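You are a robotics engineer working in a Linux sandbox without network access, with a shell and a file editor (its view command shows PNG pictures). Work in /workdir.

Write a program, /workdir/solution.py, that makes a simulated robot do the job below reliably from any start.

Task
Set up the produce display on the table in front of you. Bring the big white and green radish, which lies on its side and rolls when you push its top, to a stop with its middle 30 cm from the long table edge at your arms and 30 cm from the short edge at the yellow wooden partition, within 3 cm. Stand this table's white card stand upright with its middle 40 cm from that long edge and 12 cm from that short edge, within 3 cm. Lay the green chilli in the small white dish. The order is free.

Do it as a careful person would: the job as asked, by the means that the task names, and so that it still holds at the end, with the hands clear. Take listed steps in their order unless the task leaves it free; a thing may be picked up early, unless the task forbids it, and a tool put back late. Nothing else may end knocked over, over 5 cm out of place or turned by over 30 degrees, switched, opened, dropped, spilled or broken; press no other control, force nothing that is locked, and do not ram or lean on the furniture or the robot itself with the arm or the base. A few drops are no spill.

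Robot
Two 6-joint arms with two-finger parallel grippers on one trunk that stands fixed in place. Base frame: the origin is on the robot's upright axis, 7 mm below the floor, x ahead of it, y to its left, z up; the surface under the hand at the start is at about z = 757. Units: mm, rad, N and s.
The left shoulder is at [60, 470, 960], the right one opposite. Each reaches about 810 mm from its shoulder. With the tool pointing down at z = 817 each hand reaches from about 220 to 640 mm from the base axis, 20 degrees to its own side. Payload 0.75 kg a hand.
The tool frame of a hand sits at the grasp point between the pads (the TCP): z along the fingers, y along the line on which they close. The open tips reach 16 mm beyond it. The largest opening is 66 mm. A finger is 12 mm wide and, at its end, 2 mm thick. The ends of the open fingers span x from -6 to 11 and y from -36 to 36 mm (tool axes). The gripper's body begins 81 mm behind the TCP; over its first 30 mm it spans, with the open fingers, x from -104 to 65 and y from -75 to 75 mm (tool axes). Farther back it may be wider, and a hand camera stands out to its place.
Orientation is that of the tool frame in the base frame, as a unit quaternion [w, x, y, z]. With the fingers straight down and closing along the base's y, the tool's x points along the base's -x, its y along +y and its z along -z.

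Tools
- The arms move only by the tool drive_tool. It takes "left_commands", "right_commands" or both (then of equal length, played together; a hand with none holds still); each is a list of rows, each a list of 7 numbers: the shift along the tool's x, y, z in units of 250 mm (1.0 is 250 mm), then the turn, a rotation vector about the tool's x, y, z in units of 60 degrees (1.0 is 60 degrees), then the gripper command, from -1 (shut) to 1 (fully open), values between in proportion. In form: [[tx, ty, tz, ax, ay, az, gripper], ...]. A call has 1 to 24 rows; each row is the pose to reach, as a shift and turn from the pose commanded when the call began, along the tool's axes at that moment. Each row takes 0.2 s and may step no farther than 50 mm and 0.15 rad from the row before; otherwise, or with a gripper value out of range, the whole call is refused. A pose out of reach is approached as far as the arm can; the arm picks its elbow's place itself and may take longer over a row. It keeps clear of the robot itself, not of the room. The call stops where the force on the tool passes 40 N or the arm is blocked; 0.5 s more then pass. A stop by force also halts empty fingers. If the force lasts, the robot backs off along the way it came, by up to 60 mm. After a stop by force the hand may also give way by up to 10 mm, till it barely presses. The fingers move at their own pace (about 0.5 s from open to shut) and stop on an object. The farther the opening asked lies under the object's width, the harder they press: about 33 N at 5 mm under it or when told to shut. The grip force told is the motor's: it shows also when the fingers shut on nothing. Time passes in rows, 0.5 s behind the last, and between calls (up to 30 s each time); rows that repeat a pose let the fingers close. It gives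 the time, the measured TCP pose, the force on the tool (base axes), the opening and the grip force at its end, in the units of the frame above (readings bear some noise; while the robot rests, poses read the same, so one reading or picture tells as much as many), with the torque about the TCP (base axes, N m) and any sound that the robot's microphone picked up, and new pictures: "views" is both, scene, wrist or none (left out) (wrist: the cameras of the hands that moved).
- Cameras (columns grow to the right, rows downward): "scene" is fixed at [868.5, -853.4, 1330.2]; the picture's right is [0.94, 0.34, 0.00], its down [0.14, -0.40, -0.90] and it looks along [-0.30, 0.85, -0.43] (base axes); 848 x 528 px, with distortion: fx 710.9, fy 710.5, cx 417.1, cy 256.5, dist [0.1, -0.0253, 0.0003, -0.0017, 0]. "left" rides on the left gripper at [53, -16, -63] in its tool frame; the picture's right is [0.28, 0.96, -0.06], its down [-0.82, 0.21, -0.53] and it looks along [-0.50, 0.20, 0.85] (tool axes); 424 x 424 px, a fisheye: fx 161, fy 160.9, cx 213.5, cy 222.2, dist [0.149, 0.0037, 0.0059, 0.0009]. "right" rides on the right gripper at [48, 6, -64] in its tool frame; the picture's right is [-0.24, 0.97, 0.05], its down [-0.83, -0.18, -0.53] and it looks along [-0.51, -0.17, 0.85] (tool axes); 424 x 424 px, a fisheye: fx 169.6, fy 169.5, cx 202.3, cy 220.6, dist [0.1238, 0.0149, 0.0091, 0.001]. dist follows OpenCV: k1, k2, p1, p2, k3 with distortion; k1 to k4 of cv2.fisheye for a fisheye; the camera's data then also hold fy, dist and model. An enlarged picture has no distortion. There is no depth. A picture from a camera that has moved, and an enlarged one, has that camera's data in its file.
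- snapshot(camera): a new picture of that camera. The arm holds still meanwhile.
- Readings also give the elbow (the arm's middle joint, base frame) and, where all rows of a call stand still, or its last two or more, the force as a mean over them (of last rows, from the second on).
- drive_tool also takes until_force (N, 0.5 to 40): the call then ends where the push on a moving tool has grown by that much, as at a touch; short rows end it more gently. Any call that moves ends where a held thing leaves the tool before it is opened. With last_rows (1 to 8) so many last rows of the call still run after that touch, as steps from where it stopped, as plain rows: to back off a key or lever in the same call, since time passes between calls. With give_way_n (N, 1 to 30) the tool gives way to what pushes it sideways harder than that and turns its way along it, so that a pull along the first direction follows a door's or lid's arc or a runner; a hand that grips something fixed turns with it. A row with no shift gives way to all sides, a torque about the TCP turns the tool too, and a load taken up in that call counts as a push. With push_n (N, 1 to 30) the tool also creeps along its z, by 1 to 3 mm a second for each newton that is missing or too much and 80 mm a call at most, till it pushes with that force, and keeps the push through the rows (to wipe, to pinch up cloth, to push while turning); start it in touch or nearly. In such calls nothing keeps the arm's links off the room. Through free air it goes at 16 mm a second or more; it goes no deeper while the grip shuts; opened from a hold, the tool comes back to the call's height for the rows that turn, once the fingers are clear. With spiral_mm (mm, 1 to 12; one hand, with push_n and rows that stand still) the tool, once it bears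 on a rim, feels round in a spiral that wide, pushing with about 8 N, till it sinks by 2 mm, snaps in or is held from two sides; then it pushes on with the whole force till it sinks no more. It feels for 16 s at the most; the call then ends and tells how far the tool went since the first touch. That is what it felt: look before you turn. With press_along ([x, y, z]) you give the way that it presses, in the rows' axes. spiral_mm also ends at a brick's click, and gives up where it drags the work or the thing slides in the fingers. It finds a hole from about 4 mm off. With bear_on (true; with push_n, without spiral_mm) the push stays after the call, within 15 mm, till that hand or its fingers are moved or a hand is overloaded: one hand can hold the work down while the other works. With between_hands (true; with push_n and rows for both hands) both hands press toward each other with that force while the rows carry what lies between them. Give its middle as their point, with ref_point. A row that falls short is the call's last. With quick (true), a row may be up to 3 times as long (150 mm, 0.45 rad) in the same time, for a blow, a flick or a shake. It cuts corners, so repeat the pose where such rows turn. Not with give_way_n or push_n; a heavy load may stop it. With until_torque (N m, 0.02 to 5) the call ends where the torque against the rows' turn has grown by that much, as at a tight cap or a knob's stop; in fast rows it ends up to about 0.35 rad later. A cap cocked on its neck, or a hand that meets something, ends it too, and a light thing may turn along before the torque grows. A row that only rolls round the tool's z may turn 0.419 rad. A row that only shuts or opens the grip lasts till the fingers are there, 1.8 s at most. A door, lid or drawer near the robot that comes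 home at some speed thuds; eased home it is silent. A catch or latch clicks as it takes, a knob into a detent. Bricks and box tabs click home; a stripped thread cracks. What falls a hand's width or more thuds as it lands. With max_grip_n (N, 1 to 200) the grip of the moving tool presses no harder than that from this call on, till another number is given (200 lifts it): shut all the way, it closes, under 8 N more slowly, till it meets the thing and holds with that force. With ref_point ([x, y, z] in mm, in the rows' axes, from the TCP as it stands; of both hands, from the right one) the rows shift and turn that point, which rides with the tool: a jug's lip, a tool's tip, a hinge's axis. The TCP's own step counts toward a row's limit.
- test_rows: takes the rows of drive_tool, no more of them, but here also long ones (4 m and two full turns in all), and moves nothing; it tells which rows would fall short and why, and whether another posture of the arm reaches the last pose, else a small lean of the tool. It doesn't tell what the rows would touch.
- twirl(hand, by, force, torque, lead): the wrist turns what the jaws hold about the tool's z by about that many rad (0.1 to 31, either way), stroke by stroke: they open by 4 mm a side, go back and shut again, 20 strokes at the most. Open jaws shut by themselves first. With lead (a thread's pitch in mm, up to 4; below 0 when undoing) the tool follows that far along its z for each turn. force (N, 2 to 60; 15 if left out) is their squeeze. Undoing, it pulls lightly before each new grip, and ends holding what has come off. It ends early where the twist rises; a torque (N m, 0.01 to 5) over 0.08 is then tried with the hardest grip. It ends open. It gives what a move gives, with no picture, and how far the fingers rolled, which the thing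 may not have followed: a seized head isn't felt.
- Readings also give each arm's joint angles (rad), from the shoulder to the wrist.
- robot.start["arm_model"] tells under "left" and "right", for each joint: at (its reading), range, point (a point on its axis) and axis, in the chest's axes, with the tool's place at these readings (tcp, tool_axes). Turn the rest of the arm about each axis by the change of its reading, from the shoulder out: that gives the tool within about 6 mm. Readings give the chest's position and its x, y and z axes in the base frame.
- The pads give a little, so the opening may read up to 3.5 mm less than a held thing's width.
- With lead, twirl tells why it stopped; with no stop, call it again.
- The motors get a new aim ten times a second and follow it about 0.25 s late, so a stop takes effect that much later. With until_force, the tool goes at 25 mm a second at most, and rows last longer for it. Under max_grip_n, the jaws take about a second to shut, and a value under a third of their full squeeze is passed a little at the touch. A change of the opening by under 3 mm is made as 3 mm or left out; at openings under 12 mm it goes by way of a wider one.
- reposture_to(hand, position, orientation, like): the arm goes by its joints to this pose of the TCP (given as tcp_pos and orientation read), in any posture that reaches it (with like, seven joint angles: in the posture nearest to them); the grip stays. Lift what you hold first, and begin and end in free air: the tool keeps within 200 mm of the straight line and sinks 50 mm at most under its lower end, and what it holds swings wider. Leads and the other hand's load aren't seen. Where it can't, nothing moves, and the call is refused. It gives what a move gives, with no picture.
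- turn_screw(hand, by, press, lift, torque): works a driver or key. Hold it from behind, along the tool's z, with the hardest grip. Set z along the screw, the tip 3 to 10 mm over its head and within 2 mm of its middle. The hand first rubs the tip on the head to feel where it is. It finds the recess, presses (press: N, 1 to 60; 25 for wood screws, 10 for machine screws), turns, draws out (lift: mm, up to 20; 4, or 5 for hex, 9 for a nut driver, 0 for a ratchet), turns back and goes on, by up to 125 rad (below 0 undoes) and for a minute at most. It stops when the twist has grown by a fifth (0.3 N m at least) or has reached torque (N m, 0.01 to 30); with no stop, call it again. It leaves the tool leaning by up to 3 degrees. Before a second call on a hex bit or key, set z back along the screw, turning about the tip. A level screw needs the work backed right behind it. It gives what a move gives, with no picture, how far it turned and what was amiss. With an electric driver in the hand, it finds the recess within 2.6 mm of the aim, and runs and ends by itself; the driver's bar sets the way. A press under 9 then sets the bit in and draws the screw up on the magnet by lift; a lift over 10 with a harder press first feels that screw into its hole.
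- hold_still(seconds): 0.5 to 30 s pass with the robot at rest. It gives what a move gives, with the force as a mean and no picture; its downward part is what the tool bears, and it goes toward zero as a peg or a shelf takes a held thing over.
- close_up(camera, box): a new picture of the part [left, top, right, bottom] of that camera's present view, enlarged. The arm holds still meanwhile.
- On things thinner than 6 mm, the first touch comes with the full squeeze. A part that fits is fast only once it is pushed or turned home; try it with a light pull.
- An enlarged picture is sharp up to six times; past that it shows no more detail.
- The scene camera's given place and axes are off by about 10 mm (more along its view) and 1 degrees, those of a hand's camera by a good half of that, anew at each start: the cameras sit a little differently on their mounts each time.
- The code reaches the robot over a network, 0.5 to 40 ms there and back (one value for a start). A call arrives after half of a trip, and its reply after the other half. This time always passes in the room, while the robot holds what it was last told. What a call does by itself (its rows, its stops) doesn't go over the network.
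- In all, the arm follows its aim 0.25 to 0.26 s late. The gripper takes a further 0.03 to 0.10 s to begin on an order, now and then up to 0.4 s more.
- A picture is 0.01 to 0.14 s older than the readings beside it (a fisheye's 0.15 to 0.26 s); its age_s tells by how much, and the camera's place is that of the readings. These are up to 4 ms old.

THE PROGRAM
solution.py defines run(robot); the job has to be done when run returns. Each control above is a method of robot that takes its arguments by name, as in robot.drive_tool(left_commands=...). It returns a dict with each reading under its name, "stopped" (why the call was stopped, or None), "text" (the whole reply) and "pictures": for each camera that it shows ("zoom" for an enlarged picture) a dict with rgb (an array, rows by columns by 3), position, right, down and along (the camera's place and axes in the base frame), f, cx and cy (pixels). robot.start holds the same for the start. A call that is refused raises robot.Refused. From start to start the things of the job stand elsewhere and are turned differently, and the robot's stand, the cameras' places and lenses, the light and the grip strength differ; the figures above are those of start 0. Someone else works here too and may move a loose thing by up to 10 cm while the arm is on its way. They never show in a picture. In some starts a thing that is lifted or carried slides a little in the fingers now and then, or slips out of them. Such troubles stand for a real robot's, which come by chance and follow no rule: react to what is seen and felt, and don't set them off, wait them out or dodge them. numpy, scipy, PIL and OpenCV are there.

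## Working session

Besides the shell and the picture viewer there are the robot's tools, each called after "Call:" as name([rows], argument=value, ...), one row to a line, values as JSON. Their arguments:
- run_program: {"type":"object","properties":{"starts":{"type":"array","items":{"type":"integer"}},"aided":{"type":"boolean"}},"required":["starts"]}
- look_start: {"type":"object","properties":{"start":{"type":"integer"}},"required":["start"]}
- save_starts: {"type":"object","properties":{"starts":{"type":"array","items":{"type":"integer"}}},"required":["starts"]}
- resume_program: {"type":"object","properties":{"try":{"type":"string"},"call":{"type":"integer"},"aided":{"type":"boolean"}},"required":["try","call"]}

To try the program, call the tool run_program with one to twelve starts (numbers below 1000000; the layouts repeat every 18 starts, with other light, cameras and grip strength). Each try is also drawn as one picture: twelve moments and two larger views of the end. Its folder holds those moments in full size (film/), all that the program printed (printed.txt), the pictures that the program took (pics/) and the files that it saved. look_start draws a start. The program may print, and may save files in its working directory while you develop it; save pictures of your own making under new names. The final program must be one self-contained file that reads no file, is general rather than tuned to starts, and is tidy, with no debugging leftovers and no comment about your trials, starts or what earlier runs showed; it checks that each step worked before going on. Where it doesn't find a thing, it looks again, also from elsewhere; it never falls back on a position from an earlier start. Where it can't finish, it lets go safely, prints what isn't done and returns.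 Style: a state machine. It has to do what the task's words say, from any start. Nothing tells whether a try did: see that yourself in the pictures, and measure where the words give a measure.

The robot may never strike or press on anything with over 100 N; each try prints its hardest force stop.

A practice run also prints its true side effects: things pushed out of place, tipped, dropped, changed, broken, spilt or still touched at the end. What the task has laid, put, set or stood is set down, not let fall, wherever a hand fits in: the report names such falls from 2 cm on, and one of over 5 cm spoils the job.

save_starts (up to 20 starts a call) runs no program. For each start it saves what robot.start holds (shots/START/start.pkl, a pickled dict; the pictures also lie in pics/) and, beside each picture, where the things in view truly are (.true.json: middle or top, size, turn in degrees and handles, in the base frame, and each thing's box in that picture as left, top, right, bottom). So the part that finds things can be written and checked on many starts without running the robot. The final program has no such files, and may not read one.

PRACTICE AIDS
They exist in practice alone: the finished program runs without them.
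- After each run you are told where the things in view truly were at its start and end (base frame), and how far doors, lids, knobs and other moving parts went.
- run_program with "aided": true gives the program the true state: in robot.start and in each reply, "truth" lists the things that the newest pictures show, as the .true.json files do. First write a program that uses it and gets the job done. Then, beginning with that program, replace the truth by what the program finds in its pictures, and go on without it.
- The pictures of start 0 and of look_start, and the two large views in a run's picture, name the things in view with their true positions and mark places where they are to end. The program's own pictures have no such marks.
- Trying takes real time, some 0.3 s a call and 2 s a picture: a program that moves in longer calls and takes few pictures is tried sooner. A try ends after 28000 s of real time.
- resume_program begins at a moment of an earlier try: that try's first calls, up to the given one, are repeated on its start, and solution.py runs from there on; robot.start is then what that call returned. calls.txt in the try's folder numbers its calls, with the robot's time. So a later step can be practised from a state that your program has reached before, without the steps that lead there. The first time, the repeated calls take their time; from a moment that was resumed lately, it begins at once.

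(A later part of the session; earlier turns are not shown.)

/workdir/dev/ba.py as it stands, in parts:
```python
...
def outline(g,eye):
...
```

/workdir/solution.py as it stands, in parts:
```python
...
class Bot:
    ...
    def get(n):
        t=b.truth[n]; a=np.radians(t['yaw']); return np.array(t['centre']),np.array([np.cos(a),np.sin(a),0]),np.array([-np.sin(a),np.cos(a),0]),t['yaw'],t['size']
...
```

View /workdir/out/a.png

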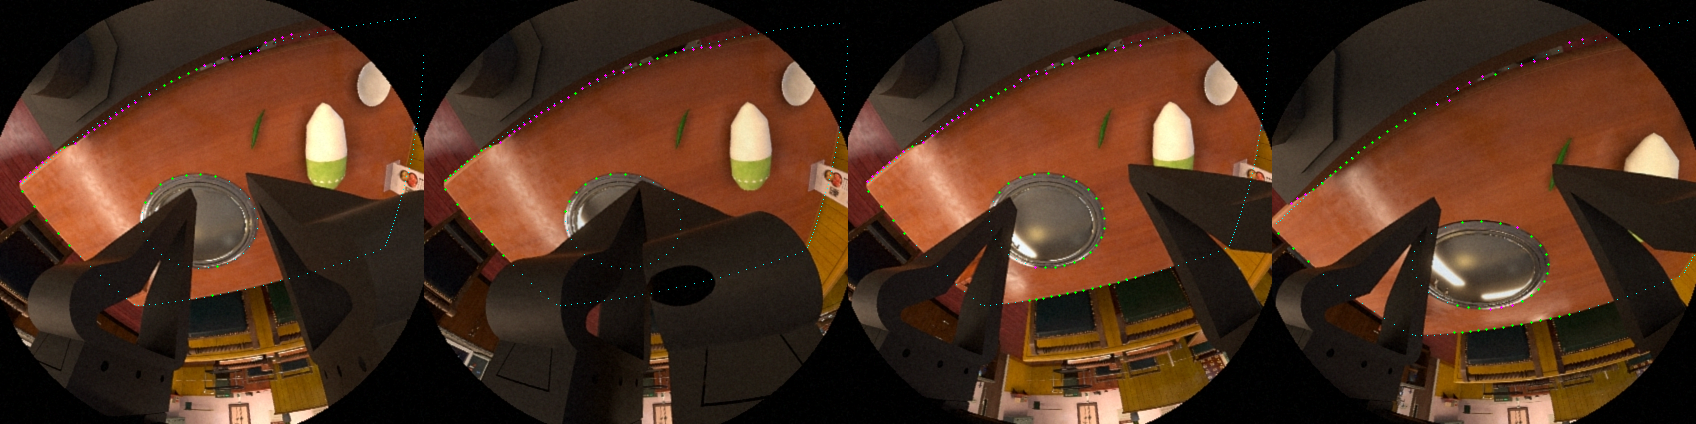

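```bash
cd /workdir; mkdir -p src; cat > src/a_base.py <<'E'
"""Set up the produce display: radish and card stand to their marks, chilli into the dish.

Places are given in the table frame, in mm: the origin is the table's corner between the long edge
at the arms and the short edge at the partition, x runs away from the arms, y toward the partition
and z up. The hand cameras find that frame, and the errors of the arms, from the table's outline.

A tool pose is [x, y, z, yaw, lean_x, lean_y] of the point between the fingertips; lean is the
angle by which the fingers point away from straight down. A sighting is [x, y, yaw, scale].
"""
import copy
import itertools

import cv2
import numpy as np
from scipy.ndimage import gaussian_filter1d, map_coordinates
from scipy.spatial import cKDTree
from scipy.spatial.transform import Rotation

DEG = np.pi / 180
UP = np.array([0.0, 0.0, 1.0])

GOALS = {"radish": np.array([300.0, -300.0]), "card": np.array([400.0, -120.0])}
AIMED_MISS = {"radish": 12.0, "card": 12.0, "chilli": 20.0}
ALLOWED_MISS = 30.0
MAX_ATTEMPTS = {"radish": 7, "card": 6, "chilli": 12}

TABLE_HEIGHT = 752.0
TABLE_WIDTH, TABLE_LENGTH, EDGE_RADIUS = 787.0, 1280.0, 12.0
GRILL_MIDDLE, GRILL_RADIUS = np.array([393.0, -732.0]), 186.5
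PARTITION_X, PARTITION_Y, PARTITION_TOP, SCREEN_Y, SCREEN_TOP = 295.0, 55.0, 155.0, 72.0, 280.0

RADISH_RADIUS = 42.0
RADISH_PROFILE = np.array([[-91, 6], [-53, 33], [3, 42], [55, 40], [84, 22]], float)
CARD_WIDTH, CARD_THICKNESS, CARD_HEIGHT, CARD_FOOT = 101.0, 5.5, 181.0, 54.0
DISH_RADIUS, DISH_HEIGHT = 51.0, 28.0
CHILLI_LENGTH, CHILLI_RADIUS, CHILLI_IN_DISH = 89.0, 6.3, 22.0

FINGERS_DOWN = np.diag([-1.0, 1.0, -1.0])
FINGERTIP = np.array([2.5, 0.0, 16.0])
OPEN = 66.0
TRAVEL_HEIGHT = 250.0


class Setback(Exception):
    """A step did not work; the job looks again before it goes on."""


# ---------------------------------------------------------------- geometry

def rot(vector):
    """Rotation matrix of a rotation vector."""
    return cv2.Rodrigues(np.asarray(vector, float))[0]


def rotvec(matrix):
    return Rotation.from_matrix(matrix).as_rotvec()


def norm(vectors):
    return np.linalg.norm(vectors, axis=-1)


def heading(yaw):
    return np.array([np.cos(yaw), np.sin(yaw)])


def bearing(vector):
    return np.arctan2(vector[1], vector[0])


def wrap(angle):
    return (angle + np.pi) % (2 * np.pi) - np.pi


def tool_pose(xy, z, yaw, pitch=0.0, roll=0.0):
    """Pose with the fingers leaning ahead by pitch and to their left by roll."""
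    return np.r_[xy, z, yaw, pitch * heading(yaw) + roll * heading(yaw + np.pi / 2)]


def attitude(pose):
    return rot([pose[5], -pose[4], 0]) @ rot(pose[3] * UP) @ FINGERS_DOWN


def at_height(pose, z):
    return np.r_[pose[:2], z, pose[3:]]


def drawn_back(pose, distance):
    return np.r_[pose[:3] - distance * attitude(pose)[:, 2], pose[3:]]


def between(first, last, step):
    """Poses on the straight way from first (left out) to last, at most step apart."""
    change = last - first
    count = int(np.ceil(max(norm(change[:3]) / step, norm(change[3:]) * 250 / step, 1)))
    return [first + change * k / count for k in range(1, count + 1)]


def grid(xs, ys, z):
    return np.stack(np.meshgrid(xs, ys, [z], indexing="ij"), -1)[:, :, 0].astype(float)


def placed(points, sighting):
    """A thing's own points in the table frame."""
    return sighting[3] * points @ rot(sighting[2] * UP).T + np.r_[sighting[:2], 0]


def box_points(xs, ys, zs):
    return np.array(list(itertools.product(xs, ys, zs)), float)


def ring_points(radius, z, count=40):
    angles = np.linspace(0, 2 * np.pi, count, endpoint=False)
    return np.c_[radius * heading(angles).T, np.full(count, z)]


def radish_points(stations):
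    rings = [ring_points(np.interp(x, *RADISH_PROFILE.T), x, 24) for x in stations]
    return np.vstack(rings)[:, ::-1] + RADISH_RADIUS * UP


def sides(size, count=2):
    return np.linspace(-size / 2, size / 2, count)


# Convex parts, whose outlines are fitted to the pictures.
PARTS = {
    "radish": [radish_points(RADISH_PROFILE[:, 0])],
    "dish": [ring_points(DISH_RADIUS, DISH_HEIGHT)],
    "card": [box_points(sides(CARD_WIDTH), sides(CARD_THICKNESS), (4, CARD_HEIGHT)),
             box_points(sides(CARD_WIDTH), sides(CARD_FOOT), (0, 4))],
}
# Points on the surfaces, for keeping clear.
SURFACES = {
    "radish": radish_points(np.linspace(-91, 91, 14)),
    "dish": ring_points(DISH_RADIUS, DISH_HEIGHT),
    "card": np.vstack([box_points(sides(CARD_WIDTH, 6), [0], np.linspace(0, CARD_HEIGHT, 10)),
                       box_points(sides(CARD_WIDTH, 6), sides(CARD_FOOT), [4])]),
    "chilli": box_points(sides(CHILLI_LENGTH, 7), [0], [CHILLI_RADIUS]),
}
PARTITION = np.vstack([
    box_points(np.arange(PARTITION_X, 800, 20), [PARTITION_Y], np.linspace(0, PARTITION_TOP, 8)),
    box_points(np.arange(PARTITION_X, 800, 20), [SCREEN_Y], np.linspace(PARTITION_TOP, SCREEN_TOP, 7)),
])
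# Fingers, camera and body of a hand, in its tool frame.
HAND = np.vstack([box_points([0], sides(50, 3), [16]), box_points(sides(30), sides(90), [-30]),
                  box_points((45, 70), sides(50, 3), [-55]),
                  box_points(np.linspace(-104, 65, 6), sides(150, 5), [-81])])


def hand_points(pose):
    return (HAND - FINGERTIP) @ attitude(pose).T + pose[:3]


def robust_step(jacobian, residual, spread, information, offset):
    """Gauss-Newton step with a Cauchy loss and a Gaussian prior; gives step and new information."""
    step = np.zeros(len(offset))
    for _ in range(5):
        weighted = jacobian.T / (spread ** 2 + (residual + jacobian @ step) ** 2)
        total = information + weighted @ jacobian
        step = -np.linalg.solve(total, information @ offset + weighted @ residual)
    return step, total


def slopes(function, values, steps):
    """Value and Jacobian of a function, by differences."""
    base = function(values)
    columns = [(function(values + change) - base) / step for change, step in zip(np.diag(steps), steps)]
    return base, np.array(columns).T


E
cat > src/b_view.py <<'E'
# ---------------------------------------------------------------- pictures

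def sample(image, pixels, order=1):
    return map_coordinates(image, [pixels[..., 1], pixels[..., 0]], order=order)


class View:
    """A picture of a hand camera, with its colour maps and its place in the table frame."""

    def __init__(self, arm, picture):
        self.arm, self.joints, self.lens = arm, arm.joints, picture
        self.position, self.axes = arm.mount
        self.free = self._free_pixels(arm.width)
        red, green, blue = cv2.split(cv2.GaussianBlur(picture["rgb"].astype(np.float32), (0, 0), 0.7))
        self.wood = red - 0.6 * blue
        self.grey = 1 - (red - blue) / (red + 10)
        free = self.free > 0
        top = free & (self.wood >= np.percentile(self.wood[free], 75))
        level = np.median(red[top])
        blueness, greenness = blue / (red + 8), green / (red + 8)
        top_blue, top_green = min(np.median(blueness[top]), 0.4), min(np.median(greenness[top]), 0.7)
        self.wood /= level
        self.white = (np.clip((blueness - top_blue) / (0.7 - top_blue), 0, 1)
                      * np.clip((green / level - 0.25) / 0.15, 0, 1))
        self.green = (np.clip((greenness - top_green) / (1.0 - top_green), 0, 1)
                      * np.clip(((green - blue) / (green + 8) - 0.25) / 0.15, 0, 1))
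        self.pale = np.clip((greenness - top_green) / (0.92 - top_green), 0, 1) * np.clip(green / level / 0.2, 0, 1)

    def _free_pixels(self, width):
        """Pixels inside the lens's circle and off the fingers; the camera is still in the tool frame."""
        rows, columns = np.indices(self.lens["rgb"].shape[:2])
        free = np.uint8(np.hypot(columns - self.lens["cx"], rows - self.lens["cy"]) < 1.29 * self.lens["f"])
        for side in (1, -1):
            slices = []
            for back in np.linspace(-5, 75, 12):
                points = box_points(np.linspace(-10 - 0.3 * back, 15 + 0.12 * back, 6),
                                    side * (width / 2 + np.linspace(-5, 8 + 0.4 * back, 6)), [16 - back])
                slices.append(self.project(points[self.facing(points, 0.1)]))
            for pair in zip(slices, slices[1:]):
                if len(pair[0]):
                    cv2.fillConvexPoly(free, cv2.convexHull(np.int32(np.vstack(pair))), 0)
        return free

    def moved(self, position, axes):
        view = copy.copy(self)
        view.position, view.axes = position, axes
        return view

    def project(self, points):
        local = (points - self.position) @ self.axes
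        across = norm(local[..., :2]) + 1e-9
        angle = np.minimum(np.arctan2(across, local[..., 2]), 1.7)
        radius = angle * np.polyval([*self.lens["dist"][::-1], 1], angle ** 2)
        return (local[..., :2] * (radius / across)[..., None] * [self.lens["f"], self.lens["fy"]]
                + [self.lens["cx"], self.lens["cy"]])

    def facing(self, points, cosine):
        rays = points - self.position
        return rays @ self.axes[:, 2] > cosine * norm(rays)

    def sees(self, points):
        return sample(self.free, self.project(points), 0) > 0

    def read(self, image, points):
        """A colour map at these points, 0 where they are hidden."""
        return sample(image * self.free, self.project(points))

    def normals(self, points, tangents):
        """Unit normals in the picture, to the left of the tangents."""
        along = self.project(points + 0.5 * tangents / norm(tangents)[:, None]) - self.project(points)
        return np.c_[along[:, 1], -along[:, 0]] / (norm(along)[:, None] + 1e-9)

    def spaced(self, points, gap):
        """Indices of the visible ones of a row of points, thinned to one in every gap pixels."""
        way = np.r_[0, np.cumsum(norm(np.diff(self.project(points), axis=0)))]
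        chosen = np.unique(way // gap, return_index=True)[1]
        return chosen[self.sees(points[chosen])]

    def edges(self, image, points, normals, reach):
        """Where a map falls most along the normals, within reach pixels, and by how much."""
        blur = max(0.7, reach / 7)
        shifts = np.arange(-reach - 3 * blur, reach + 3 * blur + 0.1, 0.5)
        centres = self.project(points)
        pixels = centres[:, None] + normals[:, None] * shifts[:, None]
        fall = -gaussian_filter1d(sample(image, pixels), 2 * blur, axis=1, order=1) * 5 * blur
        before, here, after = fall[:, :-2], fall[:, 1:-1], fall[:, 2:]
        shifts = shifts[1:-1]
        usable = (here >= before) & (here > after) & (abs(shifts) <= reach) & (sample(self.free, pixels[:, 1:-1], 0) > 0)
        best = (np.arange(len(points)), np.argmax(usable * here * (1 - 0.35 * (shifts / reach) ** 2), axis=1))
        fine = 0.25 * (before[best] - after[best]) / np.minimum(before[best] - 2 * here[best] + after[best], -1e-9)
        return centres + normals * (shifts[best[1]] + fine * usable[best])[:, None], here[best] * usable[best]


# ---------------------------------------------------------------- the table and the arms' errors

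LONG_EDGE, SHORT_EDGE, GRILL_RING = 0, 1, 4


def table_outline(eye):
    """Points, tangents and numbers of the table's rounded edges and its grill ring, as seen from eye."""
    corners = np.array([[0, -TABLE_LENGTH, 0], [0, 0, 0], [TABLE_WIDTH, 0, 0], [TABLE_WIDTH, -TABLE_LENGTH, 0]])
    rows = []
    for number, (first, last) in enumerate(zip(corners, np.roll(corners, -1, axis=0))):
        length = norm(last - first)
        along = (last - first) / length
        outward = np.cross(UP, along)
        axis = first - EDGE_RADIUS * (outward + UP)
        to_eye = np.array([(eye - axis) @ outward, (eye - axis) @ UP])
        grazed = heading(bearing(to_eye) - np.arccos(min(1, EDGE_RADIUS / norm(to_eye))))
        start = axis + EDGE_RADIUS * (grazed[0] * outward + grazed[1] * UP)
        rows += [np.r_[start + way * along, along, number] for way in np.arange(25, length - 25, 6)]
    rows += [np.r_[spoke + np.r_[GRILL_MIDDLE, 0], spoke[1], -spoke[0], 0, GRILL_RING]
             for spoke in ring_points(GRILL_RADIUS, 1, 90)]
    rows = np.array(rows)
    rays = rows[:, :3] - eye
    crossing = eye + rays * (abs(PARTITION_Y - eye[1]) / (abs(rays[:, 1]) + 1e-6))[:, None]
    at_partition = (rows[:, 6] == SHORT_EDGE) & (crossing[:, 0] > PARTITION_X - 25) & (crossing[:, 2] > -700)
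    rows = rows[~at_partition]
    return rows[:, :3], rows[:, 3:6], rows[:, 6]


def corner_guesses(view):
    """The likeliest [x, y, yaw] of the table's corner in a picture that is placed over the table top."""
    cell = 6
    axis = np.arange(-900, 900, cell)
    flat = grid(axis, axis, 0)
    below = np.r_[view.position[:2], 0]
    found = []
    for yaw in np.arange(-60, 61, 3) * DEG:
        points = flat @ rot(yaw * UP).T + below
        pixels = view.project(points)
        seen = cv2.erode(sample(view.free, pixels, 0), np.ones((5, 5)))
        by_x, by_y = np.gradient(cv2.GaussianBlur(sample(view.wood, pixels), (0, 0), 1.2))
        long_edge = cv2.dilate(np.clip((by_x - 2 * abs(by_y)) / 0.06, 0, 1) * seen, np.ones((5, 1)))
        short_edge = cv2.dilate(np.clip((-by_y - 2 * abs(by_x)) / 0.06, 0, 1) * seen, np.ones((1, 5)))
        inside = cv2.blur(long_edge, (80, 1), anchor=(79, 0))
        beyond = cv2.blur(long_edge, (30, 1), anchor=(0, 0))
        score = np.maximum(inside - 0.3 * beyond, 0) * cv2.blur(short_edge, (1, 45), anchor=(0, 0))
        best = np.unravel_index(score.argmax(), score.shape)
        found.append((score[best], np.r_[points[best][:2], yaw]))
    guesses = []
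    for score, guess in sorted(found, key=lambda item: -item[0]):
        if score > 0.05 and all(norm((guess - other) * [1, 1, 400]) > 90 for other in guesses):
            guesses.append(guess)
    return guesses[:3]


class Calibration:
    """The table's place in the base frame, and each arm's joint offsets and camera mount error."""

    ARM_SPREAD = np.r_[np.array([0.8, 0.6, 0.6, 3, 2, 3]) * DEG, 4, 4, 4, np.full(3, 0.5 * DEG)]
    SPREAD = np.r_[30, 30, 9, 4 * DEG, ARM_SPREAD, ARM_SPREAD]
    PLAY = np.r_[1.5, 1.5, 1.5, np.full(3, 0.3 * DEG)]
    OWN = {"left": np.r_[0:16], "right": np.r_[0:4, 16:28]}

    def __init__(self, corner=(0, 0, 0)):
        self.values = np.r_[corner[:2], TABLE_HEIGHT, corner[2], np.zeros(24)]
        self.covariance = np.diag(self.SPREAD ** 2)
        self.agreeing, self.checked = np.zeros(5), 0

    def frame(self):
        return self.values[:3], rot(self.values[3] * UP)

    def offsets(self, arm):
        return self.values[self.OWN[arm.side]][4:10]

    def place(self, view, own=None):
        """The view, moved to where its camera was if the table's and its arm's values are these."""
        own = self.values[self.OWN[view.arm.side]] if own is None else own
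        tcp, axes, _ = view.arm.forward(view.joints + own[4:10])
        position, turn = view.arm.mount
        back = rot(-own[3] * UP)
        return view.moved(back @ (tcp + axes @ (position + own[10:13]) - own[:3]),
                          back @ axes @ rot(own[13:16]) @ turn)

    def _edge_misses(self, view, own, reach):
        """How far the table's outline lies off the picture's edges, with slopes and edge numbers."""
        seen = self.place(view, own)
        points, tangents, numbers = table_outline(seen.position)
        chosen = seen.spaced(points, 8)
        points, numbers, normals = points[chosen], numbers[chosen], seen.normals(points[chosen], tangents[chosen])
        ring = numbers == GRILL_RING
        pixels, contrast = seen.edges(view.wood, points, normals, reach)
        pixels[ring], contrast[ring] = seen.edges(view.grey, points[ring], normals[ring], reach)
        sharp = contrast > 0.07

        def misses(values):
            return np.sum((self.place(view, values).project(points[sharp]) - pixels[sharp]) * normals[sharp], 1)

        return *slopes(misses, own, self.SPREAD[:16] / 100), numbers[sharp], len(points)

    def absorb(self, views, reaches):
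        """Fit the values to the table's outline in these views; gives the views, placed."""
        size = len(self.values)
        prior = np.r_[self.values, np.zeros(6 * len(views))]
        information = np.diag(np.r_[np.zeros(size), np.tile(self.PLAY ** -2.0, len(views))])
        information[:size, :size] = np.linalg.inv(self.covariance + np.diag((self.SPREAD / 100) ** 2))
        picks = [np.eye(len(prior))[self.OWN[view.arm.side]] for view in views]
        for index, pick in enumerate(picks):
            pick[10:, size + 6 * index:size + 6 * index + 6] = np.eye(6)
        state = prior.copy()
        for reach in reaches:
            misses, jacobians, numbers, counts = zip(*(self._edge_misses(view, pick @ state, reach)
                                                       for view, pick in zip(views, picks)))
            misses, jacobian = np.concatenate(misses), np.vstack([j @ pick for j, pick in zip(jacobians, picks)])
            step, total = robust_step(jacobian, misses, max(0.9, reach / 5), information, state - prior)
            state += step
        self.values, self.covariance = state[:size], np.linalg.inv(total)[:size, :size]
        self.agreeing = np.bincount(np.concatenate(numbers)[abs(misses) < 1.5].astype(int), minlength=5)
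        self.checked = sum(counts)
        return [self.place(view, pick @ state) for view, pick in zip(views, picks)]

    def trusted(self):
        """Whether the last views bore out both edges that the job measures from."""
        return (self.agreeing[LONG_EDGE] >= 20 and self.agreeing[SHORT_EDGE] >= 6
                and self.agreeing.sum() >= 0.6 * self.checked)


COARSE_TO_FINE = (24, 20, 14, 10, 7, 5, 3, 3)


def locate_table(views):
    """The calibration that fits these views best, or None if they don't show the table."""
    fits = [Calibration(guess) for view in views for guess in corner_guesses(Calibration().place(view))]
    for fit in fits:
        fit.absorb(views, COARSE_TO_FINE)
    return max((fit for fit in fits if fit.trusted()), key=lambda fit: fit.agreeing.sum(), default=None)


E
cat > src/d_arm.py <<'E'
# ---------------------------------------------------------------- the arms

class Arm:
    """One arm: its kinematics, and moves that make up for the slack of its soft joints."""

    def __init__(self, robot, side):
        self.robot, self.side = robot, side
        model = robot.start["arm_model"][side]
        chest, chest_axes = np.array(robot.start["chest position"]), np.array(robot.start["chest axes"])
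        self.used = norm(np.array(model["axis"])) > 0.5
        self.home, self.limits = np.array(model["at"])[self.used], np.array(model["range"])[self.used]
        self.pivots = chest + np.array(model["point"])[self.used] @ chest_axes
        self.hinges = np.array(model["axis"])[self.used] @ chest_axes
        self.tcp = chest + np.array(model["tcp"]) @ chest_axes
        self.tool_axes = rot(rotvec((np.array(model["tool_axes"]) @ chest_axes).T))
        self.calibration = Calibration()
        self._note(robot.start)
        self.commanded, self.opening = self.joints, OPEN
        self.lag_rising, self.lag_falling = np.zeros(6), np.zeros(6)
        tcp, axes, _ = self.forward(self.joints)
        camera = robot.start["pictures"][side]
        self.mount = (axes.T @ (camera["position"] - tcp),
                      axes.T @ np.array([camera["right"], camera["down"], camera["along"]]).T)

    def forward(self, joints):
        """TCP, tool axes and Jacobian in the base frame."""
        turn, shift, pivots, hinges = np.eye(3), np.zeros(3), [], []
        for pivot, hinge, angle in zip(self.pivots, self.hinges, joints - self.home):
            pivots.append(turn @ pivot + shift)
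            hinges.append(turn @ hinge)
            turn = turn @ rot(hinge * angle)
            shift = pivots[-1] - turn @ pivot
        tcp = turn @ self.tcp + shift
        return tcp, turn @ self.tool_axes, np.c_[np.cross(hinges, tcp - pivots), hinges].T

    def _inverse(self, tcp, axes, joints):
        """Joint angles near the given ones for this TCP and these axes, or None."""
        weights = np.r_[1, 1, 1, 200, 200, 200]
        for _ in range(25):
            now, now_axes, jacobian = self.forward(joints)
            miss = np.r_[tcp - now, rotvec(axes @ now_axes.T)] * weights
            if norm(miss) < 0.05:
                return joints
            jacobian = jacobian * weights[:, None]
            step = np.linalg.solve(jacobian.T @ jacobian + np.eye(6), jacobian.T @ miss)
            joints = joints + step / max(1, abs(step).max() / 0.6)
        return None

    def _note(self, reply):
        w, x, y, z = reply[self.side + "_orientation"]
        coarse = np.array(reply[self.side + "_joint angles"])[self.used]
        fine = self._inverse(reply[self.side + "_tcp_pos"], Rotation.from_quat([x, y, z, w]).as_matrix(), coarse)
        self.joints = coarse if fine is None else fine
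        self.width, self.lift_force = reply[self.side + "_grip_width"], reply[self.side + "_ft_force"][2]

    def shoulder(self):
        origin, turn = self.calibration.frame()
        return (self.pivots[1] - origin) @ turn

    def outward(self, xy):
        """The bearing from the shoulder to a place."""
        turn = self.calibration.values[3]
        return wrap(bearing(xy[:2] - self.shoulder()[:2]) + turn) - turn

    def unwound(self, pose):
        """The pose with its yaw counted the way that the wrist can turn."""
        outward = self.outward(pose)
        return np.r_[pose[:3], outward + wrap(pose[3] - outward), pose[4:]]

    def pose(self, joints=None):
        """The tool's true pose at these joint readings (the present ones if left out)."""
        origin, turn = self.calibration.frame()
        tcp, axes, _ = self.forward((self.joints if joints is None else joints) + self.calibration.offsets(self))
        axes = turn.T @ axes
        lean = axes[:2, 2] / np.sinc(np.arccos(min(1, -axes[2, 2])) / np.pi)
        yaw = bearing(-(rot([-lean[1], lean[0], 0]) @ axes)[:, 0])
        return self.unwound(np.r_[(tcp - origin) @ turn + axes @ FINGERTIP, yaw, lean])

    def _in_base(self, pose):
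        origin, turn = self.calibration.frame()
        axes = turn @ attitude(pose)
        return origin + turn @ pose[:3] - axes @ FINGERTIP, axes

    def _readings_for(self, pose, near):
        offsets = self.calibration.offsets(self)
        joints = self._inverse(*self._in_base(pose), near + offsets)
        if joints is None:
            raise Setback(f"the {self.side} arm can't reach")
        return joints - offsets

    def reaches(self, pose, spare=22.0):
        """Whether the arm gets there without being stretched or at the end of a joint."""
        tcp, axes = self._in_base(pose)
        shoulder, elbow, wrist = self.pivots[[1, 2, 4]]
        span = tcp - axes[:, 2] * norm(self.tcp - wrist) - shoulder
        if not 200 < norm(span) < norm(elbow - shoulder) + norm(wrist - elbow) - spare:
            return False
        swing = wrap(bearing(span) - bearing(wrist - shoulder))
        twist = wrap(pose[3] - self.outward(pose)) - wrap(bearing(-self.tool_axes[:, 0]) - bearing(wrist - shoulder))
        near = self.home + np.r_[swing * np.sign(self.hinges[0, 2]), 0, 0, 0, 0, twist * np.sign(self.hinges[5, 2])]
        joints = self._inverse(tcp, axes, near)
        return (joints is not None and joints[4] > 0.2
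                and np.all((joints > self.limits[:, 0] + 0.15) & (joints < self.limits[:, 1] - 0.15)))

    def _send(self, path, **options):
        """Drive through these commanded joint angles, in rows and calls of the allowed length."""
        rows, last = [], self.commanded
        for joints in path:
            (start, start_axes, _), (end, end_axes, _) = self.forward(last), self.forward(joints)
            count = int(max(norm(end - start) / 45, norm(rotvec(start_axes.T @ end_axes)) / 0.135)) + 1
            rows += list(np.linspace(last, joints, count + 1)[1:])
            last = joints
        for first in range(0, len(rows), 20):
            start, start_axes, _ = self.forward(self.commanded)
            commands = []
            for joints in rows[first:first + 20]:
                tcp, axes, _ = self.forward(joints)
                commands.append(np.r_[(tcp - start) @ start_axes / 250, rotvec(start_axes.T @ axes) / (60 * DEG),
                                      2 * self.opening / OPEN - 1].tolist())
            reply = self.robot.drive_tool(**{self.side + "_commands": commands}, **options)
            self.commanded = joints
            self._note(reply)
            if reply["stopped"] or "out of reach" in reply["text"]:
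                self.commanded = self.joints
                raise Setback(reply["stopped"] or f"the {self.side} arm fell short")
        return reply

    def _follow(self, poses):
        """Pass through free air, each joint commanded ahead by the lag that it last showed that way."""
        path, last = [], self.joints
        lag = np.clip(self.joints - self.commanded, self.lag_rising, self.lag_falling)
        for pose in poses:
            joints = self._readings_for(pose, last)
            change = joints - last
            lag = np.where(change > 0.1 * DEG, self.lag_rising, np.where(change < -0.1 * DEG, self.lag_falling, lag))
            path.append(joints - lag)
            before, last = last, joints
        self._send(path + path[-1:])
        lag, change = self.joints - self.commanded, self.joints - before
        went = np.sign(change) * (abs(change) > 0.15 * DEG) * (change * (last - before) > 0)
        self.lag_rising = np.where(went > 0, lag, np.minimum(lag, self.lag_rising)).clip(-1.5 * DEG, 1.5 * DEG)
        self.lag_falling = np.where(went < 0, lag, np.maximum(lag, self.lag_falling)).clip(self.lag_rising, 3.5 * DEG)

    def move(self, pose, step=30.0, within=None):
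        """Go straight to a pose, at step mm a row; with within, correct till the tips are that near."""
        pose = self.unwound(pose)
        self._follow(between(self.pose(), pose, step))
        for _ in range(4 if within else 0):
            if norm(self.pose()[:3] - pose[:3]) < within:
                break
            self._follow([pose])

    def travel(self, pose, within=None):
        """Go to a pose by way of a height that clears everything on the table."""
        here = self.pose()
        if here[2] < TRAVEL_HEIGHT - 20:
            self.move(self.reachable(at_height(here, TRAVEL_HEIGHT)))
        if pose[2] < TRAVEL_HEIGHT:
            self.move(self.reachable(at_height(pose, TRAVEL_HEIGHT)))
        self.move(pose, within=within)

    def reachable(self, pose):
        """The pose, drawn toward the shoulder as far as it takes."""
        inward = np.r_[-heading(self.outward(pose)), 0, 0, 0, 0]
        for way in range(0, 300, 10):
            if self.reaches(pose + way * inward, spare=12):
                return pose + way * inward
        raise Setback(f"the {self.side} arm can't reach")

    def nudge(self, shift, step=6.0):
        """Shift the command itself, as is needed when the tool bears on something."""
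        start = self.pose(self.commanded)
        path = [self._readings_for(pose, self.commanded) for pose in between(start, start + np.r_[shift, 0, 0, 0], step)]
        self._send(path)

    def strain(self):
        """How far the command lies beyond the fingertips."""
        return (self.pose(self.commanded) - self.pose())[:3]

    def touch_down(self, lowest):
        """Sink till the hand bears on something; gives False if the tips get to lowest without."""
        forces, stalled = [self.lift_force], 0.0
        while self.pose()[2] > lowest:
            before = self.pose()[2]
            self.nudge(-3 * UP)
            sunk = before - self.pose()[2]
            stalled = stalled + 3 - sunk if sunk < 1.8 else 0.0
            if not stalled:
                forces.append(self.lift_force)
            elif stalled > 9 or self.lift_force > max(np.median(forces), 4) + 5:
                return True
        return False

    def grip(self, opening, **options):
        self.opening = opening
        self._send([self.commanded] * 2, **options)

    def picture(self):
        return View(self, self._send([self.commanded], views="wrist")["pictures"][self.side])

    def look(self):
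        """A picture from here, placed by the table's outline in it."""
        return self.calibration.absorb([self.picture()], (7, 5, 3, 3))[0]

    def vantage(self, target, height, back=0, turn=0.0):
        """A pose from which the hand's camera has the target in the clear part of its picture."""
        outward = self.outward(np.array(target))
        for way in range(back, 900, 20):
            lean = np.clip(np.arctan2(way, height) - 5 * DEG, 0, 45 * DEG)
            pose = np.r_[target - way * heading(outward), height, outward + turn, lean * heading(outward)]
            if self.reaches(pose, spare=35):
                return pose
        return None


E
cat > dev/hook.py <<'E'


# ---- development wrapper
import pickle as _pk, builtins as _b, traceback as _tb, time as _time
_run = run
class _Spy:
    def __init__(s, robot):
        s._r = robot; s.start = robot.start; s.Refused = robot.Refused; s.log = [('start', {}, robot.start)]; s.truth = {}; s.t = 0; s._t(robot.start)
    def _t(s, r):
        s.t = r.get('t', s.t)
        for t in r.get('truth') or []: s.truth[t['name']] = t
    def __getattr__(s, n):
        def f(**k):
            r = getattr(s._r, n)(**k); s.log.append((n, k, r)); s._t(r); return r
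        return f
def run(robot):
    global print
    spy = _Spy(robot); f = open('notes.txt', 'w')
    def note(*a): _b.print(f'[{len(spy.log)-1} {spy.t:.0f}s]', *a, file=f, flush=True)
    def print(*a): note(*a); _b.print(*a)
    np.set_printoptions(precision=1, suppress=True, linewidth=200)
    if 'Job' in globals():
        def wrapm(n):
            o = getattr(Job, n)
            def g(self, *a, **k):
                note('>', n)
                try: return o(self, *a, **k)
                finally:
                    note('   ', {k: (v*[1,1,57.3,100]).round().astype(int).tolist() for k, v in self.things.items() if v is not None})
                    if spy.truth:
                        t = spy.truth['table two inner end']; a0 = (t['yaw'] % 360 - 180); o0 = np.array(t['top']) + rot(a0*DEG*UP) @ [-400, 265, 0.]
                        note('    true', {k[-6:]: [*((v['centre'] - o0) @ rot(a0*DEG*UP)).round().astype(int).tolist(), int(v['yaw'] - a0), v['tilt']] for k, v in spy.truth.items() if k in ('radish', 'card stand', 'side dish', 'green chilli')})
            g.__name__ = n
            setattr(Job, n, g)
        for n in ('check', 'straddle_radish', 'slide_radish', 'take_card', 'stand_card', 'take_chilli', 'lay_chilli', 'pass_chilli', 'let_go'):
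            if hasattr(Job, n): wrapm(n)
    t0 = _time.process_time()
    try: _run(spy)
    except Exception:
        note(_tb.format_exc()); raise
    finally:
        note('cpu', _time.process_time() - t0)
        _pk.dump(spy.log, open('log.pkl', 'wb'))
E
cat > dev/e4.py <<'E'
def run(robot):
    arms=[Arm(robot,s) for s in('left','right')]; sg={'left':1,'right':-1}
    views=[]
    for a in arms:
        a.travel(tool_pose([300,200*sg[a.side]],350,0)); views.append(a.picture())
    cal=locate_table(views)
    if cal is None: print('NO TABLE'); return
    print(cal.values[:4],cal.agreeing,cal.checked)
    def park(a):
        o,T=a.calibration.frame(); a.travel(tool_pose(((np.r_[280,500*sg[a.side],0]-o)@T)[:2],340,-a.calibration.values[3]))
    for a in arms: a.calibration=cal
    park(arms[1])
    for a,L in zip(arms,([((110,-140),230,0,70),((110,-140),280,0,-40),((170,-220),330,0,30),((430,-110),300,180,0)],[((90,-480),230,0,-70),((120,-350),280,0,40),((150,-500),330,0,-20),((430,-110),300,260,0)])):
        for t,h,b,tu in L:
            p=a.vantage(t,h,b,tu*DEG)
            if p is None: print('none',a.side,t); continue
            a.travel(p); views.append(a.picture())
        park(a)
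E
cat src/a_base.py src/b_view.py src/d_arm.py dev/e4.py dev/hook.py > solution.py
```

```text
(no output)
```

Call:
run_program(starts=[3,20], aided=true)

```text
start 3: the program ran to its end; ended at 54 s after 28 calls; force stops 0; side effects: none; picture: runs/008_start3/film.png
truly, at the start (base frame, mm): radish middle [421.0, -346.0, 801.0], turned -42.0 degrees; table two inner end top [577.0, -481.0, 758.0], turned 138.0 degrees; card stand middle [681.0, -413.0, 848.0], turned -36.0 degrees; green chilli middle [323.0, -584.0, 764.0], turned 80.0 degrees; side dish middle [481.0, -221.0, 772.0], turned -112.0 degrees
truly, at the end (base frame, mm): radish middle [421.0, -346.0, 801.0], turned -42.0 degrees; table two inner end top [577.0, -481.0, 758.0], turned 138.0 degrees; card stand middle [681.0, -413.0, 848.0], turned -36.0 degrees; green chilli middle [323.0, -584.0, 764.0], turned 80.0 degrees; side dish middle [481.0, -221.0, 772.0], turned -112.0 degrees
[474.4 -33.8 752.7  -0.8] [27  6  9  0 25] 86

start 20: the program ran to its end; ended at 54 s after 28 calls; force stops 0; side effects: none; picture: runs/008_start20/film.png
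truly, at the start (base frame, mm): radish middle [399.0, 29.0, 793.0], turned -4.0 degrees; table two inner end top [595.0, 175.0, 752.0], turned -175.0 degrees; card stand middle [683.0, 330.0, 844.0], turned 2.0 degrees; green chilli middle [373.0, -209.0, 758.0], turned -62.0 degrees; side dish middle [319.0, 241.0, 765.0], turned -49.0 degrees
truly, at the end (base frame, mm): radish middle [399.0, 29.0, 793.0], turned -4.0 degrees; table two inner end top [595.0, 175.0, 752.0], turned -175.0 degrees; card stand middle [683.0, 330.0, 844.0], turned 2.0 degrees; green chilli middle [373.0, -209.0, 758.0], turned -62.0 degrees; side dish middle [319.0, 241.0, 765.0], turned -49.0 degrees
[160.9 400.1 752.8   0.1] [65 13 24  7 31] 161
```

Call:
run_program(starts=[36,37,40,41,42,43,44,45,46,47,49,53], aided=true)

```text
start 36: the program ran to its end; ended at 51 s after 26 calls; force stops 0; side effects: none; picture: runs/009_start36/film.png
truly, at the start (base frame, mm): radish middle [486.0, 0.0, 797.0], turned 0.0 degrees; table two inner end top [653.0, 70.0, 757.0], turned -180.0 degrees; card stand middle [701.0, 283.0, 849.0], turned 6.0 degrees; green chilli middle [334.0, -313.0, 763.0], turned -4.0 degrees; side dish middle [360.0, 193.0, 770.0], turned 143.0 degrees
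truly, at the end (base frame, mm): radish middle [486.0, 0.0, 797.0], turned 0.0 degrees; table two inner end top [653.0, 70.0, 757.0], turned -180.0 degrees; card stand middle [701.0, 283.0, 849.0], turned 6.0 degrees; green chilli middle [334.0, -313.0, 763.0], turned -4.0 degrees; side dish middle [360.0, 193.0, 770.0], turned 143.0 degrees
[264.5 328.6 754.1   0. ] [69 17 18  9 34] 156

start 37: the program ran to its end; ended at 52 s after 26 calls; force stops 0; side effects: none; picture: runs/009_start37/film.png
truly, at the start (base frame, mm): radish middle [422.0, 65.0, 787.0], turned 7.0 degrees; table two inner end top [677.0, 112.0, 746.0], turned -177.0 degrees; card stand middle [687.0, 321.0, 839.0], turned 9.0 degrees; green chilli middle [417.0, -266.0, 752.0], turned 62.0 degrees; side dish middle [348.0, 199.0, 760.0], turned 151.0 degrees
truly, at the end (base frame, mm): radish middle [422.0, 65.0, 787.0], turned 7.0 degrees; table two inner end top [677.0, 112.0, 746.0], turned -177.0 degrees; card stand middle [687.0, 321.0, 839.0], turned 9.0 degrees; green chilli middle [417.0, -266.0, 752.0], turned 62.0 degrees; side dish middle [348.0, 199.0, 760.0], turned 151.0 degrees
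[267.3 361.  747.4   0. ] [69 11 23  5 25] 144

start 40: the program ran to its end; ended at 51 s after 26 calls; force stops 0; side effects: none; picture: runs/009_start40/film.png
truly, at the start (base frame, mm): radish middle [430.0, 4.0, 797.0], turned 1.0 degrees; table two inner end top [637.0, 64.0, 756.0], turned -179.0 degrees; card stand middle [643.0, 256.0, 849.0], turned 7.0 degrees; green chilli middle [310.0, -161.0, 763.0], turned 122.0 degrees; side dish middle [378.0, 214.0, 770.0], turned 63.0 degrees
truly, at the end (base frame, mm): radish middle [430.0, 4.0, 797.0], turned 1.0 degrees; table two inner end top [637.0, 64.0, 756.0], turned -179.0 degrees; card stand middle [643.0, 256.0, 849.0], turned 7.0 degrees; green chilli middle [310.0, -161.0, 763.0], turned 122.0 degrees; side dish middle [378.0, 214.0, 770.0], turned 63.0 degrees
[240.  319.4 750.8   0. ] [65 11 19  8 32] 139

start 41: the program ran to its end; ended at 49 s after 25 calls; force stops 0; side effects: none; picture: runs/009_start41/film.png
truly, at the start (base frame, mm): radish middle [492.0, -41.0, 799.0], turned -5.0 degrees; table two inner end top [641.0, 32.0, 754.0], turned 175.0 degrees; card stand middle [689.0, 250.0, 847.0], turned 1.0 degrees; green chilli middle [332.0, -141.0, 761.0], turned 54.0 degrees; side dish middle [332.0, 82.0, 769.0], turned 106.0 degrees
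truly, at the end (base frame, mm): radish middle [492.0, -41.0, 799.0], turned -5.0 degrees; table two inner end top [641.0, 32.0, 754.0], turned 175.0 degrees; card stand middle [689.0, 250.0, 847.0], turned 1.0 degrees; green chilli middle [332.0, -141.0, 761.0], turned 54.0 degrees; side dish middle [332.0, 82.0, 769.0], turned 106.0 degrees
[256.3 332.7 753.4  -0.1] [47 17 21 11 31] 157

start 42: the program ran to its end; ended at 52 s after 26 calls; force stops 0; side effects: none; picture: runs/009_start42/film.png
truly, at the start (base frame, mm): radish middle [425.0, -3.0, 794.0], turned 2.0 degrees; table two inner end top [653.0, 121.0, 748.0], turned -178.0 degrees; card stand middle [701.0, 298.0, 839.0], turned 8.0 degrees; green chilli middle [327.0, -220.0, 754.0], turned -148.0 degrees; side dish middle [321.0, 226.0, 762.0], turned 73.0 degrees
truly, at the end (base frame, mm): radish middle [425.0, -3.0, 794.0], turned 2.0 degrees; table two inner end top [653.0, 121.0, 748.0], turned -178.0 degrees; card stand middle [701.0, 298.0, 839.0], turned 8.0 degrees; green chilli middle [327.0, -220.0, 754.0], turned -148.0 degrees; side dish middle [321.0, 226.0, 762.0], turned 73.0 degrees
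[239.  359.6 745.2   0.1] [63  8 22  7 41] 149

start 43: the program ran to its end; ended at 51 s after 27 calls; force stops 0; side effects: none; picture: runs/009_start43/film.png
truly, at the start (base frame, mm): radish middle [392.0, -77.0, 799.0], turned 10.0 degrees; table two inner end top [562.0, 87.0, 753.0], turned -176.0 degrees; card stand middle [669.0, 272.0, 846.0], turned 23.0 degrees; green chilli middle [329.0, -183.0, 759.0], turned 41.0 degrees; side dish middle [315.0, 227.0, 767.0], turned -56.0 degrees; grill cover middle [592.0, -377.0, 763.0], turned -176.0 degrees
truly, at the end (base frame, mm): radish middle [392.0, -77.0, 799.0], turned 10.0 degrees; table two inner end top [562.0, 87.0, 753.0], turned -176.0 degrees; card stand middle [669.0, 272.0, 846.0], turned 23.0 degrees; green chilli middle [329.0, -183.0, 759.0], turned 41.0 degrees; side dish middle [315.0, 227.0, 767.0], turned -56.0 degrees; laminated card middle [452.0, 653.0, 754.0], turned -1.0 degrees
[173.  339.6 750.5   0. ] [51  8 22 10 35] 159

start 44: the program ran to its end; ended at 53 s after 27 calls; force stops 0; side effects: none; picture: runs/009_start44/film.png
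truly, at the start (base frame, mm): radish middle [469.0, -60.0, 794.0], turned 13.0 degrees; table two inner end top [659.0, 120.0, 753.0], turned 179.0 degrees; card stand middle [730.0, 257.0, 839.0], turned 5.0 degrees; green chilli middle [409.0, -220.0, 759.0], turned -132.0 degrees; side dish middle [334.0, 225.0, 766.0], turned 110.0 degrees
truly, at the end (base frame, mm): radish middle [469.0, -60.0, 794.0], turned 13.0 degrees; table two inner end top [659.0, 120.0, 753.0], turned 179.0 degrees; card stand middle [730.0, 257.0, 839.0], turned 5.0 degrees; green chilli middle [409.0, -220.0, 759.0], turned -132.0 degrees; side dish middle [334.0, 225.0, 766.0], turned 110.0 degrees
[246.2 377.9 752.6   0. ] [68 12 23 10 27] 151

start 45: the program ran to its end; ended at 55 s after 28 calls; force stops 0; side effects: none; picture: runs/009_start45/film.png
truly, at the start (base frame, mm): radish middle [413.0, -21.0, 797.0], turned 14.0 degrees; table two inner end top [676.0, 139.0, 750.0], turned -175.0 degrees; card stand middle [628.0, 353.0, 839.0], turned 15.0 degrees; green chilli middle [402.0, -247.0, 756.0], turned 19.0 degrees; side dish middle [333.0, 205.0, 764.0], turned -62.0 degrees
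truly, at the end (base frame, mm): radish middle [413.0, -21.0, 797.0], turned 14.0 degrees; table two inner end top [676.0, 139.0, 750.0], turned -175.0 degrees; card stand middle [628.0, 353.0, 839.0], turned 15.0 degrees; green chilli middle [402.0, -247.0, 756.0], turned 19.0 degrees; side dish middle [333.0, 205.0, 764.0], turned -62.0 degrees
[269.4 368.7 751.5   0.1] [67  8 21  5 28] 142

start 46: the program ran to its end; ended at 51 s after 25 calls; force stops 0; side effects: none; picture: runs/009_start46/film.png
truly, at the start (base frame, mm): radish middle [452.0, 30.0, 787.0], turned 2.0 degrees; table two inner end top [622.0, 138.0, 745.0], turned -178.0 degrees; card stand middle [594.0, 320.0, 834.0], turned 8.0 degrees; green chilli middle [416.0, -161.0, 751.0], turned -46.0 degrees; side dish middle [313.0, 184.0, 759.0], turned -161.0 degrees
truly, at the end (base frame, mm): radish middle [452.0, 30.0, 787.0], turned 2.0 degrees; table two inner end top [622.0, 138.0, 745.0], turned -178.0 degrees; card stand middle [594.0, 320.0, 834.0], turned 8.0 degrees; green chilli middle [416.0, -161.0, 751.0], turned -46.0 degrees; side dish middle [313.0, 184.0, 759.0], turned -161.0 degrees
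[206.9 383.  754.2   0.1] [67 11 25  9 38] 163

start 47: the program ran to its end; ended at 50 s after 25 calls; force stops 0; side effects: none; picture: runs/009_start47/film.png
truly, at the start (base frame, mm): radish middle [365.0, -58.0, 798.0], turned 7.0 degrees; table two inner end top [636.0, 76.0, 753.0], turned 177.0 degrees; card stand middle [698.0, 244.0, 842.0], turned 3.0 degrees; green chilli middle [484.0, -171.0, 759.0], turned 156.0 degrees; side dish middle [343.0, 124.0, 767.0], turned 136.0 degrees
truly, at the end (base frame, mm): radish middle [365.0, -58.0, 798.0], turned 7.0 degrees; table two inner end top [636.0, 76.0, 753.0], turned 177.0 degrees; card stand middle [698.0, 244.0, 842.0], turned 3.0 degrees; green chilli middle [484.0, -171.0, 759.0], turned 156.0 degrees; side dish middle [343.0, 124.0, 767.0], turned 136.0 degrees
[266.2 359.3 751.6  -0.1] [66 13 21  9 35] 151

start 49: the program ran to its end; ended at 49 s after 26 calls; force stops 0; side effects: none; picture: runs/009_start49/film.png
truly, at the start (base frame, mm): radish middle [364.0, 3.0, 799.0], turned -6.0 degrees; table two inner end top [599.0, -3.0, 756.0], turned 174.0 degrees; card stand middle [620.0, 104.0, 849.0], turned 0.0 degrees; green chilli middle [278.0, -143.0, 763.0], turned 115.0 degrees; side dish middle [323.0, 127.0, 771.0], turned 131.0 degrees
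truly, at the end (base frame, mm): radish middle [364.0, 3.0, 799.0], turned -6.0 degrees; table two inner end top [599.0, -3.0, 756.0], turned 174.0 degrees; card stand middle [620.0, 104.0, 849.0], turned 0.0 degrees; green chilli middle [278.0, -143.0, 763.0], turned 115.0 degrees; side dish middle [323.0, 127.0, 771.0], turned 131.0 degrees; grill cover middle [550.0, -465.0, 766.0], turned 174.0 degrees
[229.3 294.4 750.2  -0.1] [35 17 17 10 32] 146

start 53: the program ran to its end; ended at 56 s after 28 calls; force stops 0; side effects: none; picture: runs/009_start53/film.png
truly, at the start (base frame, mm): radish middle [388.0, 203.0, 800.0], turned -19.0 degrees; table two inner end top [693.0, 168.0, 757.0], turned 173.0 degrees; card stand middle [747.0, 314.0, 847.0], turned -1.0 degrees; green chilli middle [399.0, -105.0, 763.0], turned 22.0 degrees; side dish middle [403.0, 397.0, 771.0], turned -98.0 degrees
truly, at the end (base frame, mm): radish middle [388.0, 203.0, 800.0], turned -19.0 degrees; table two inner end top [693.0, 168.0, 757.0], turned 173.0 degrees; card stand middle [747.0, 314.0, 847.0], turned -1.0 degrees; green chilli middle [399.0, -105.0, 763.0], turned 22.0 degrees; side dish middle [403.0, 397.0, 771.0], turned -98.0 degrees
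[326.9 476.1 748.6  -0.1] [70  9 21 10 31] 165
```

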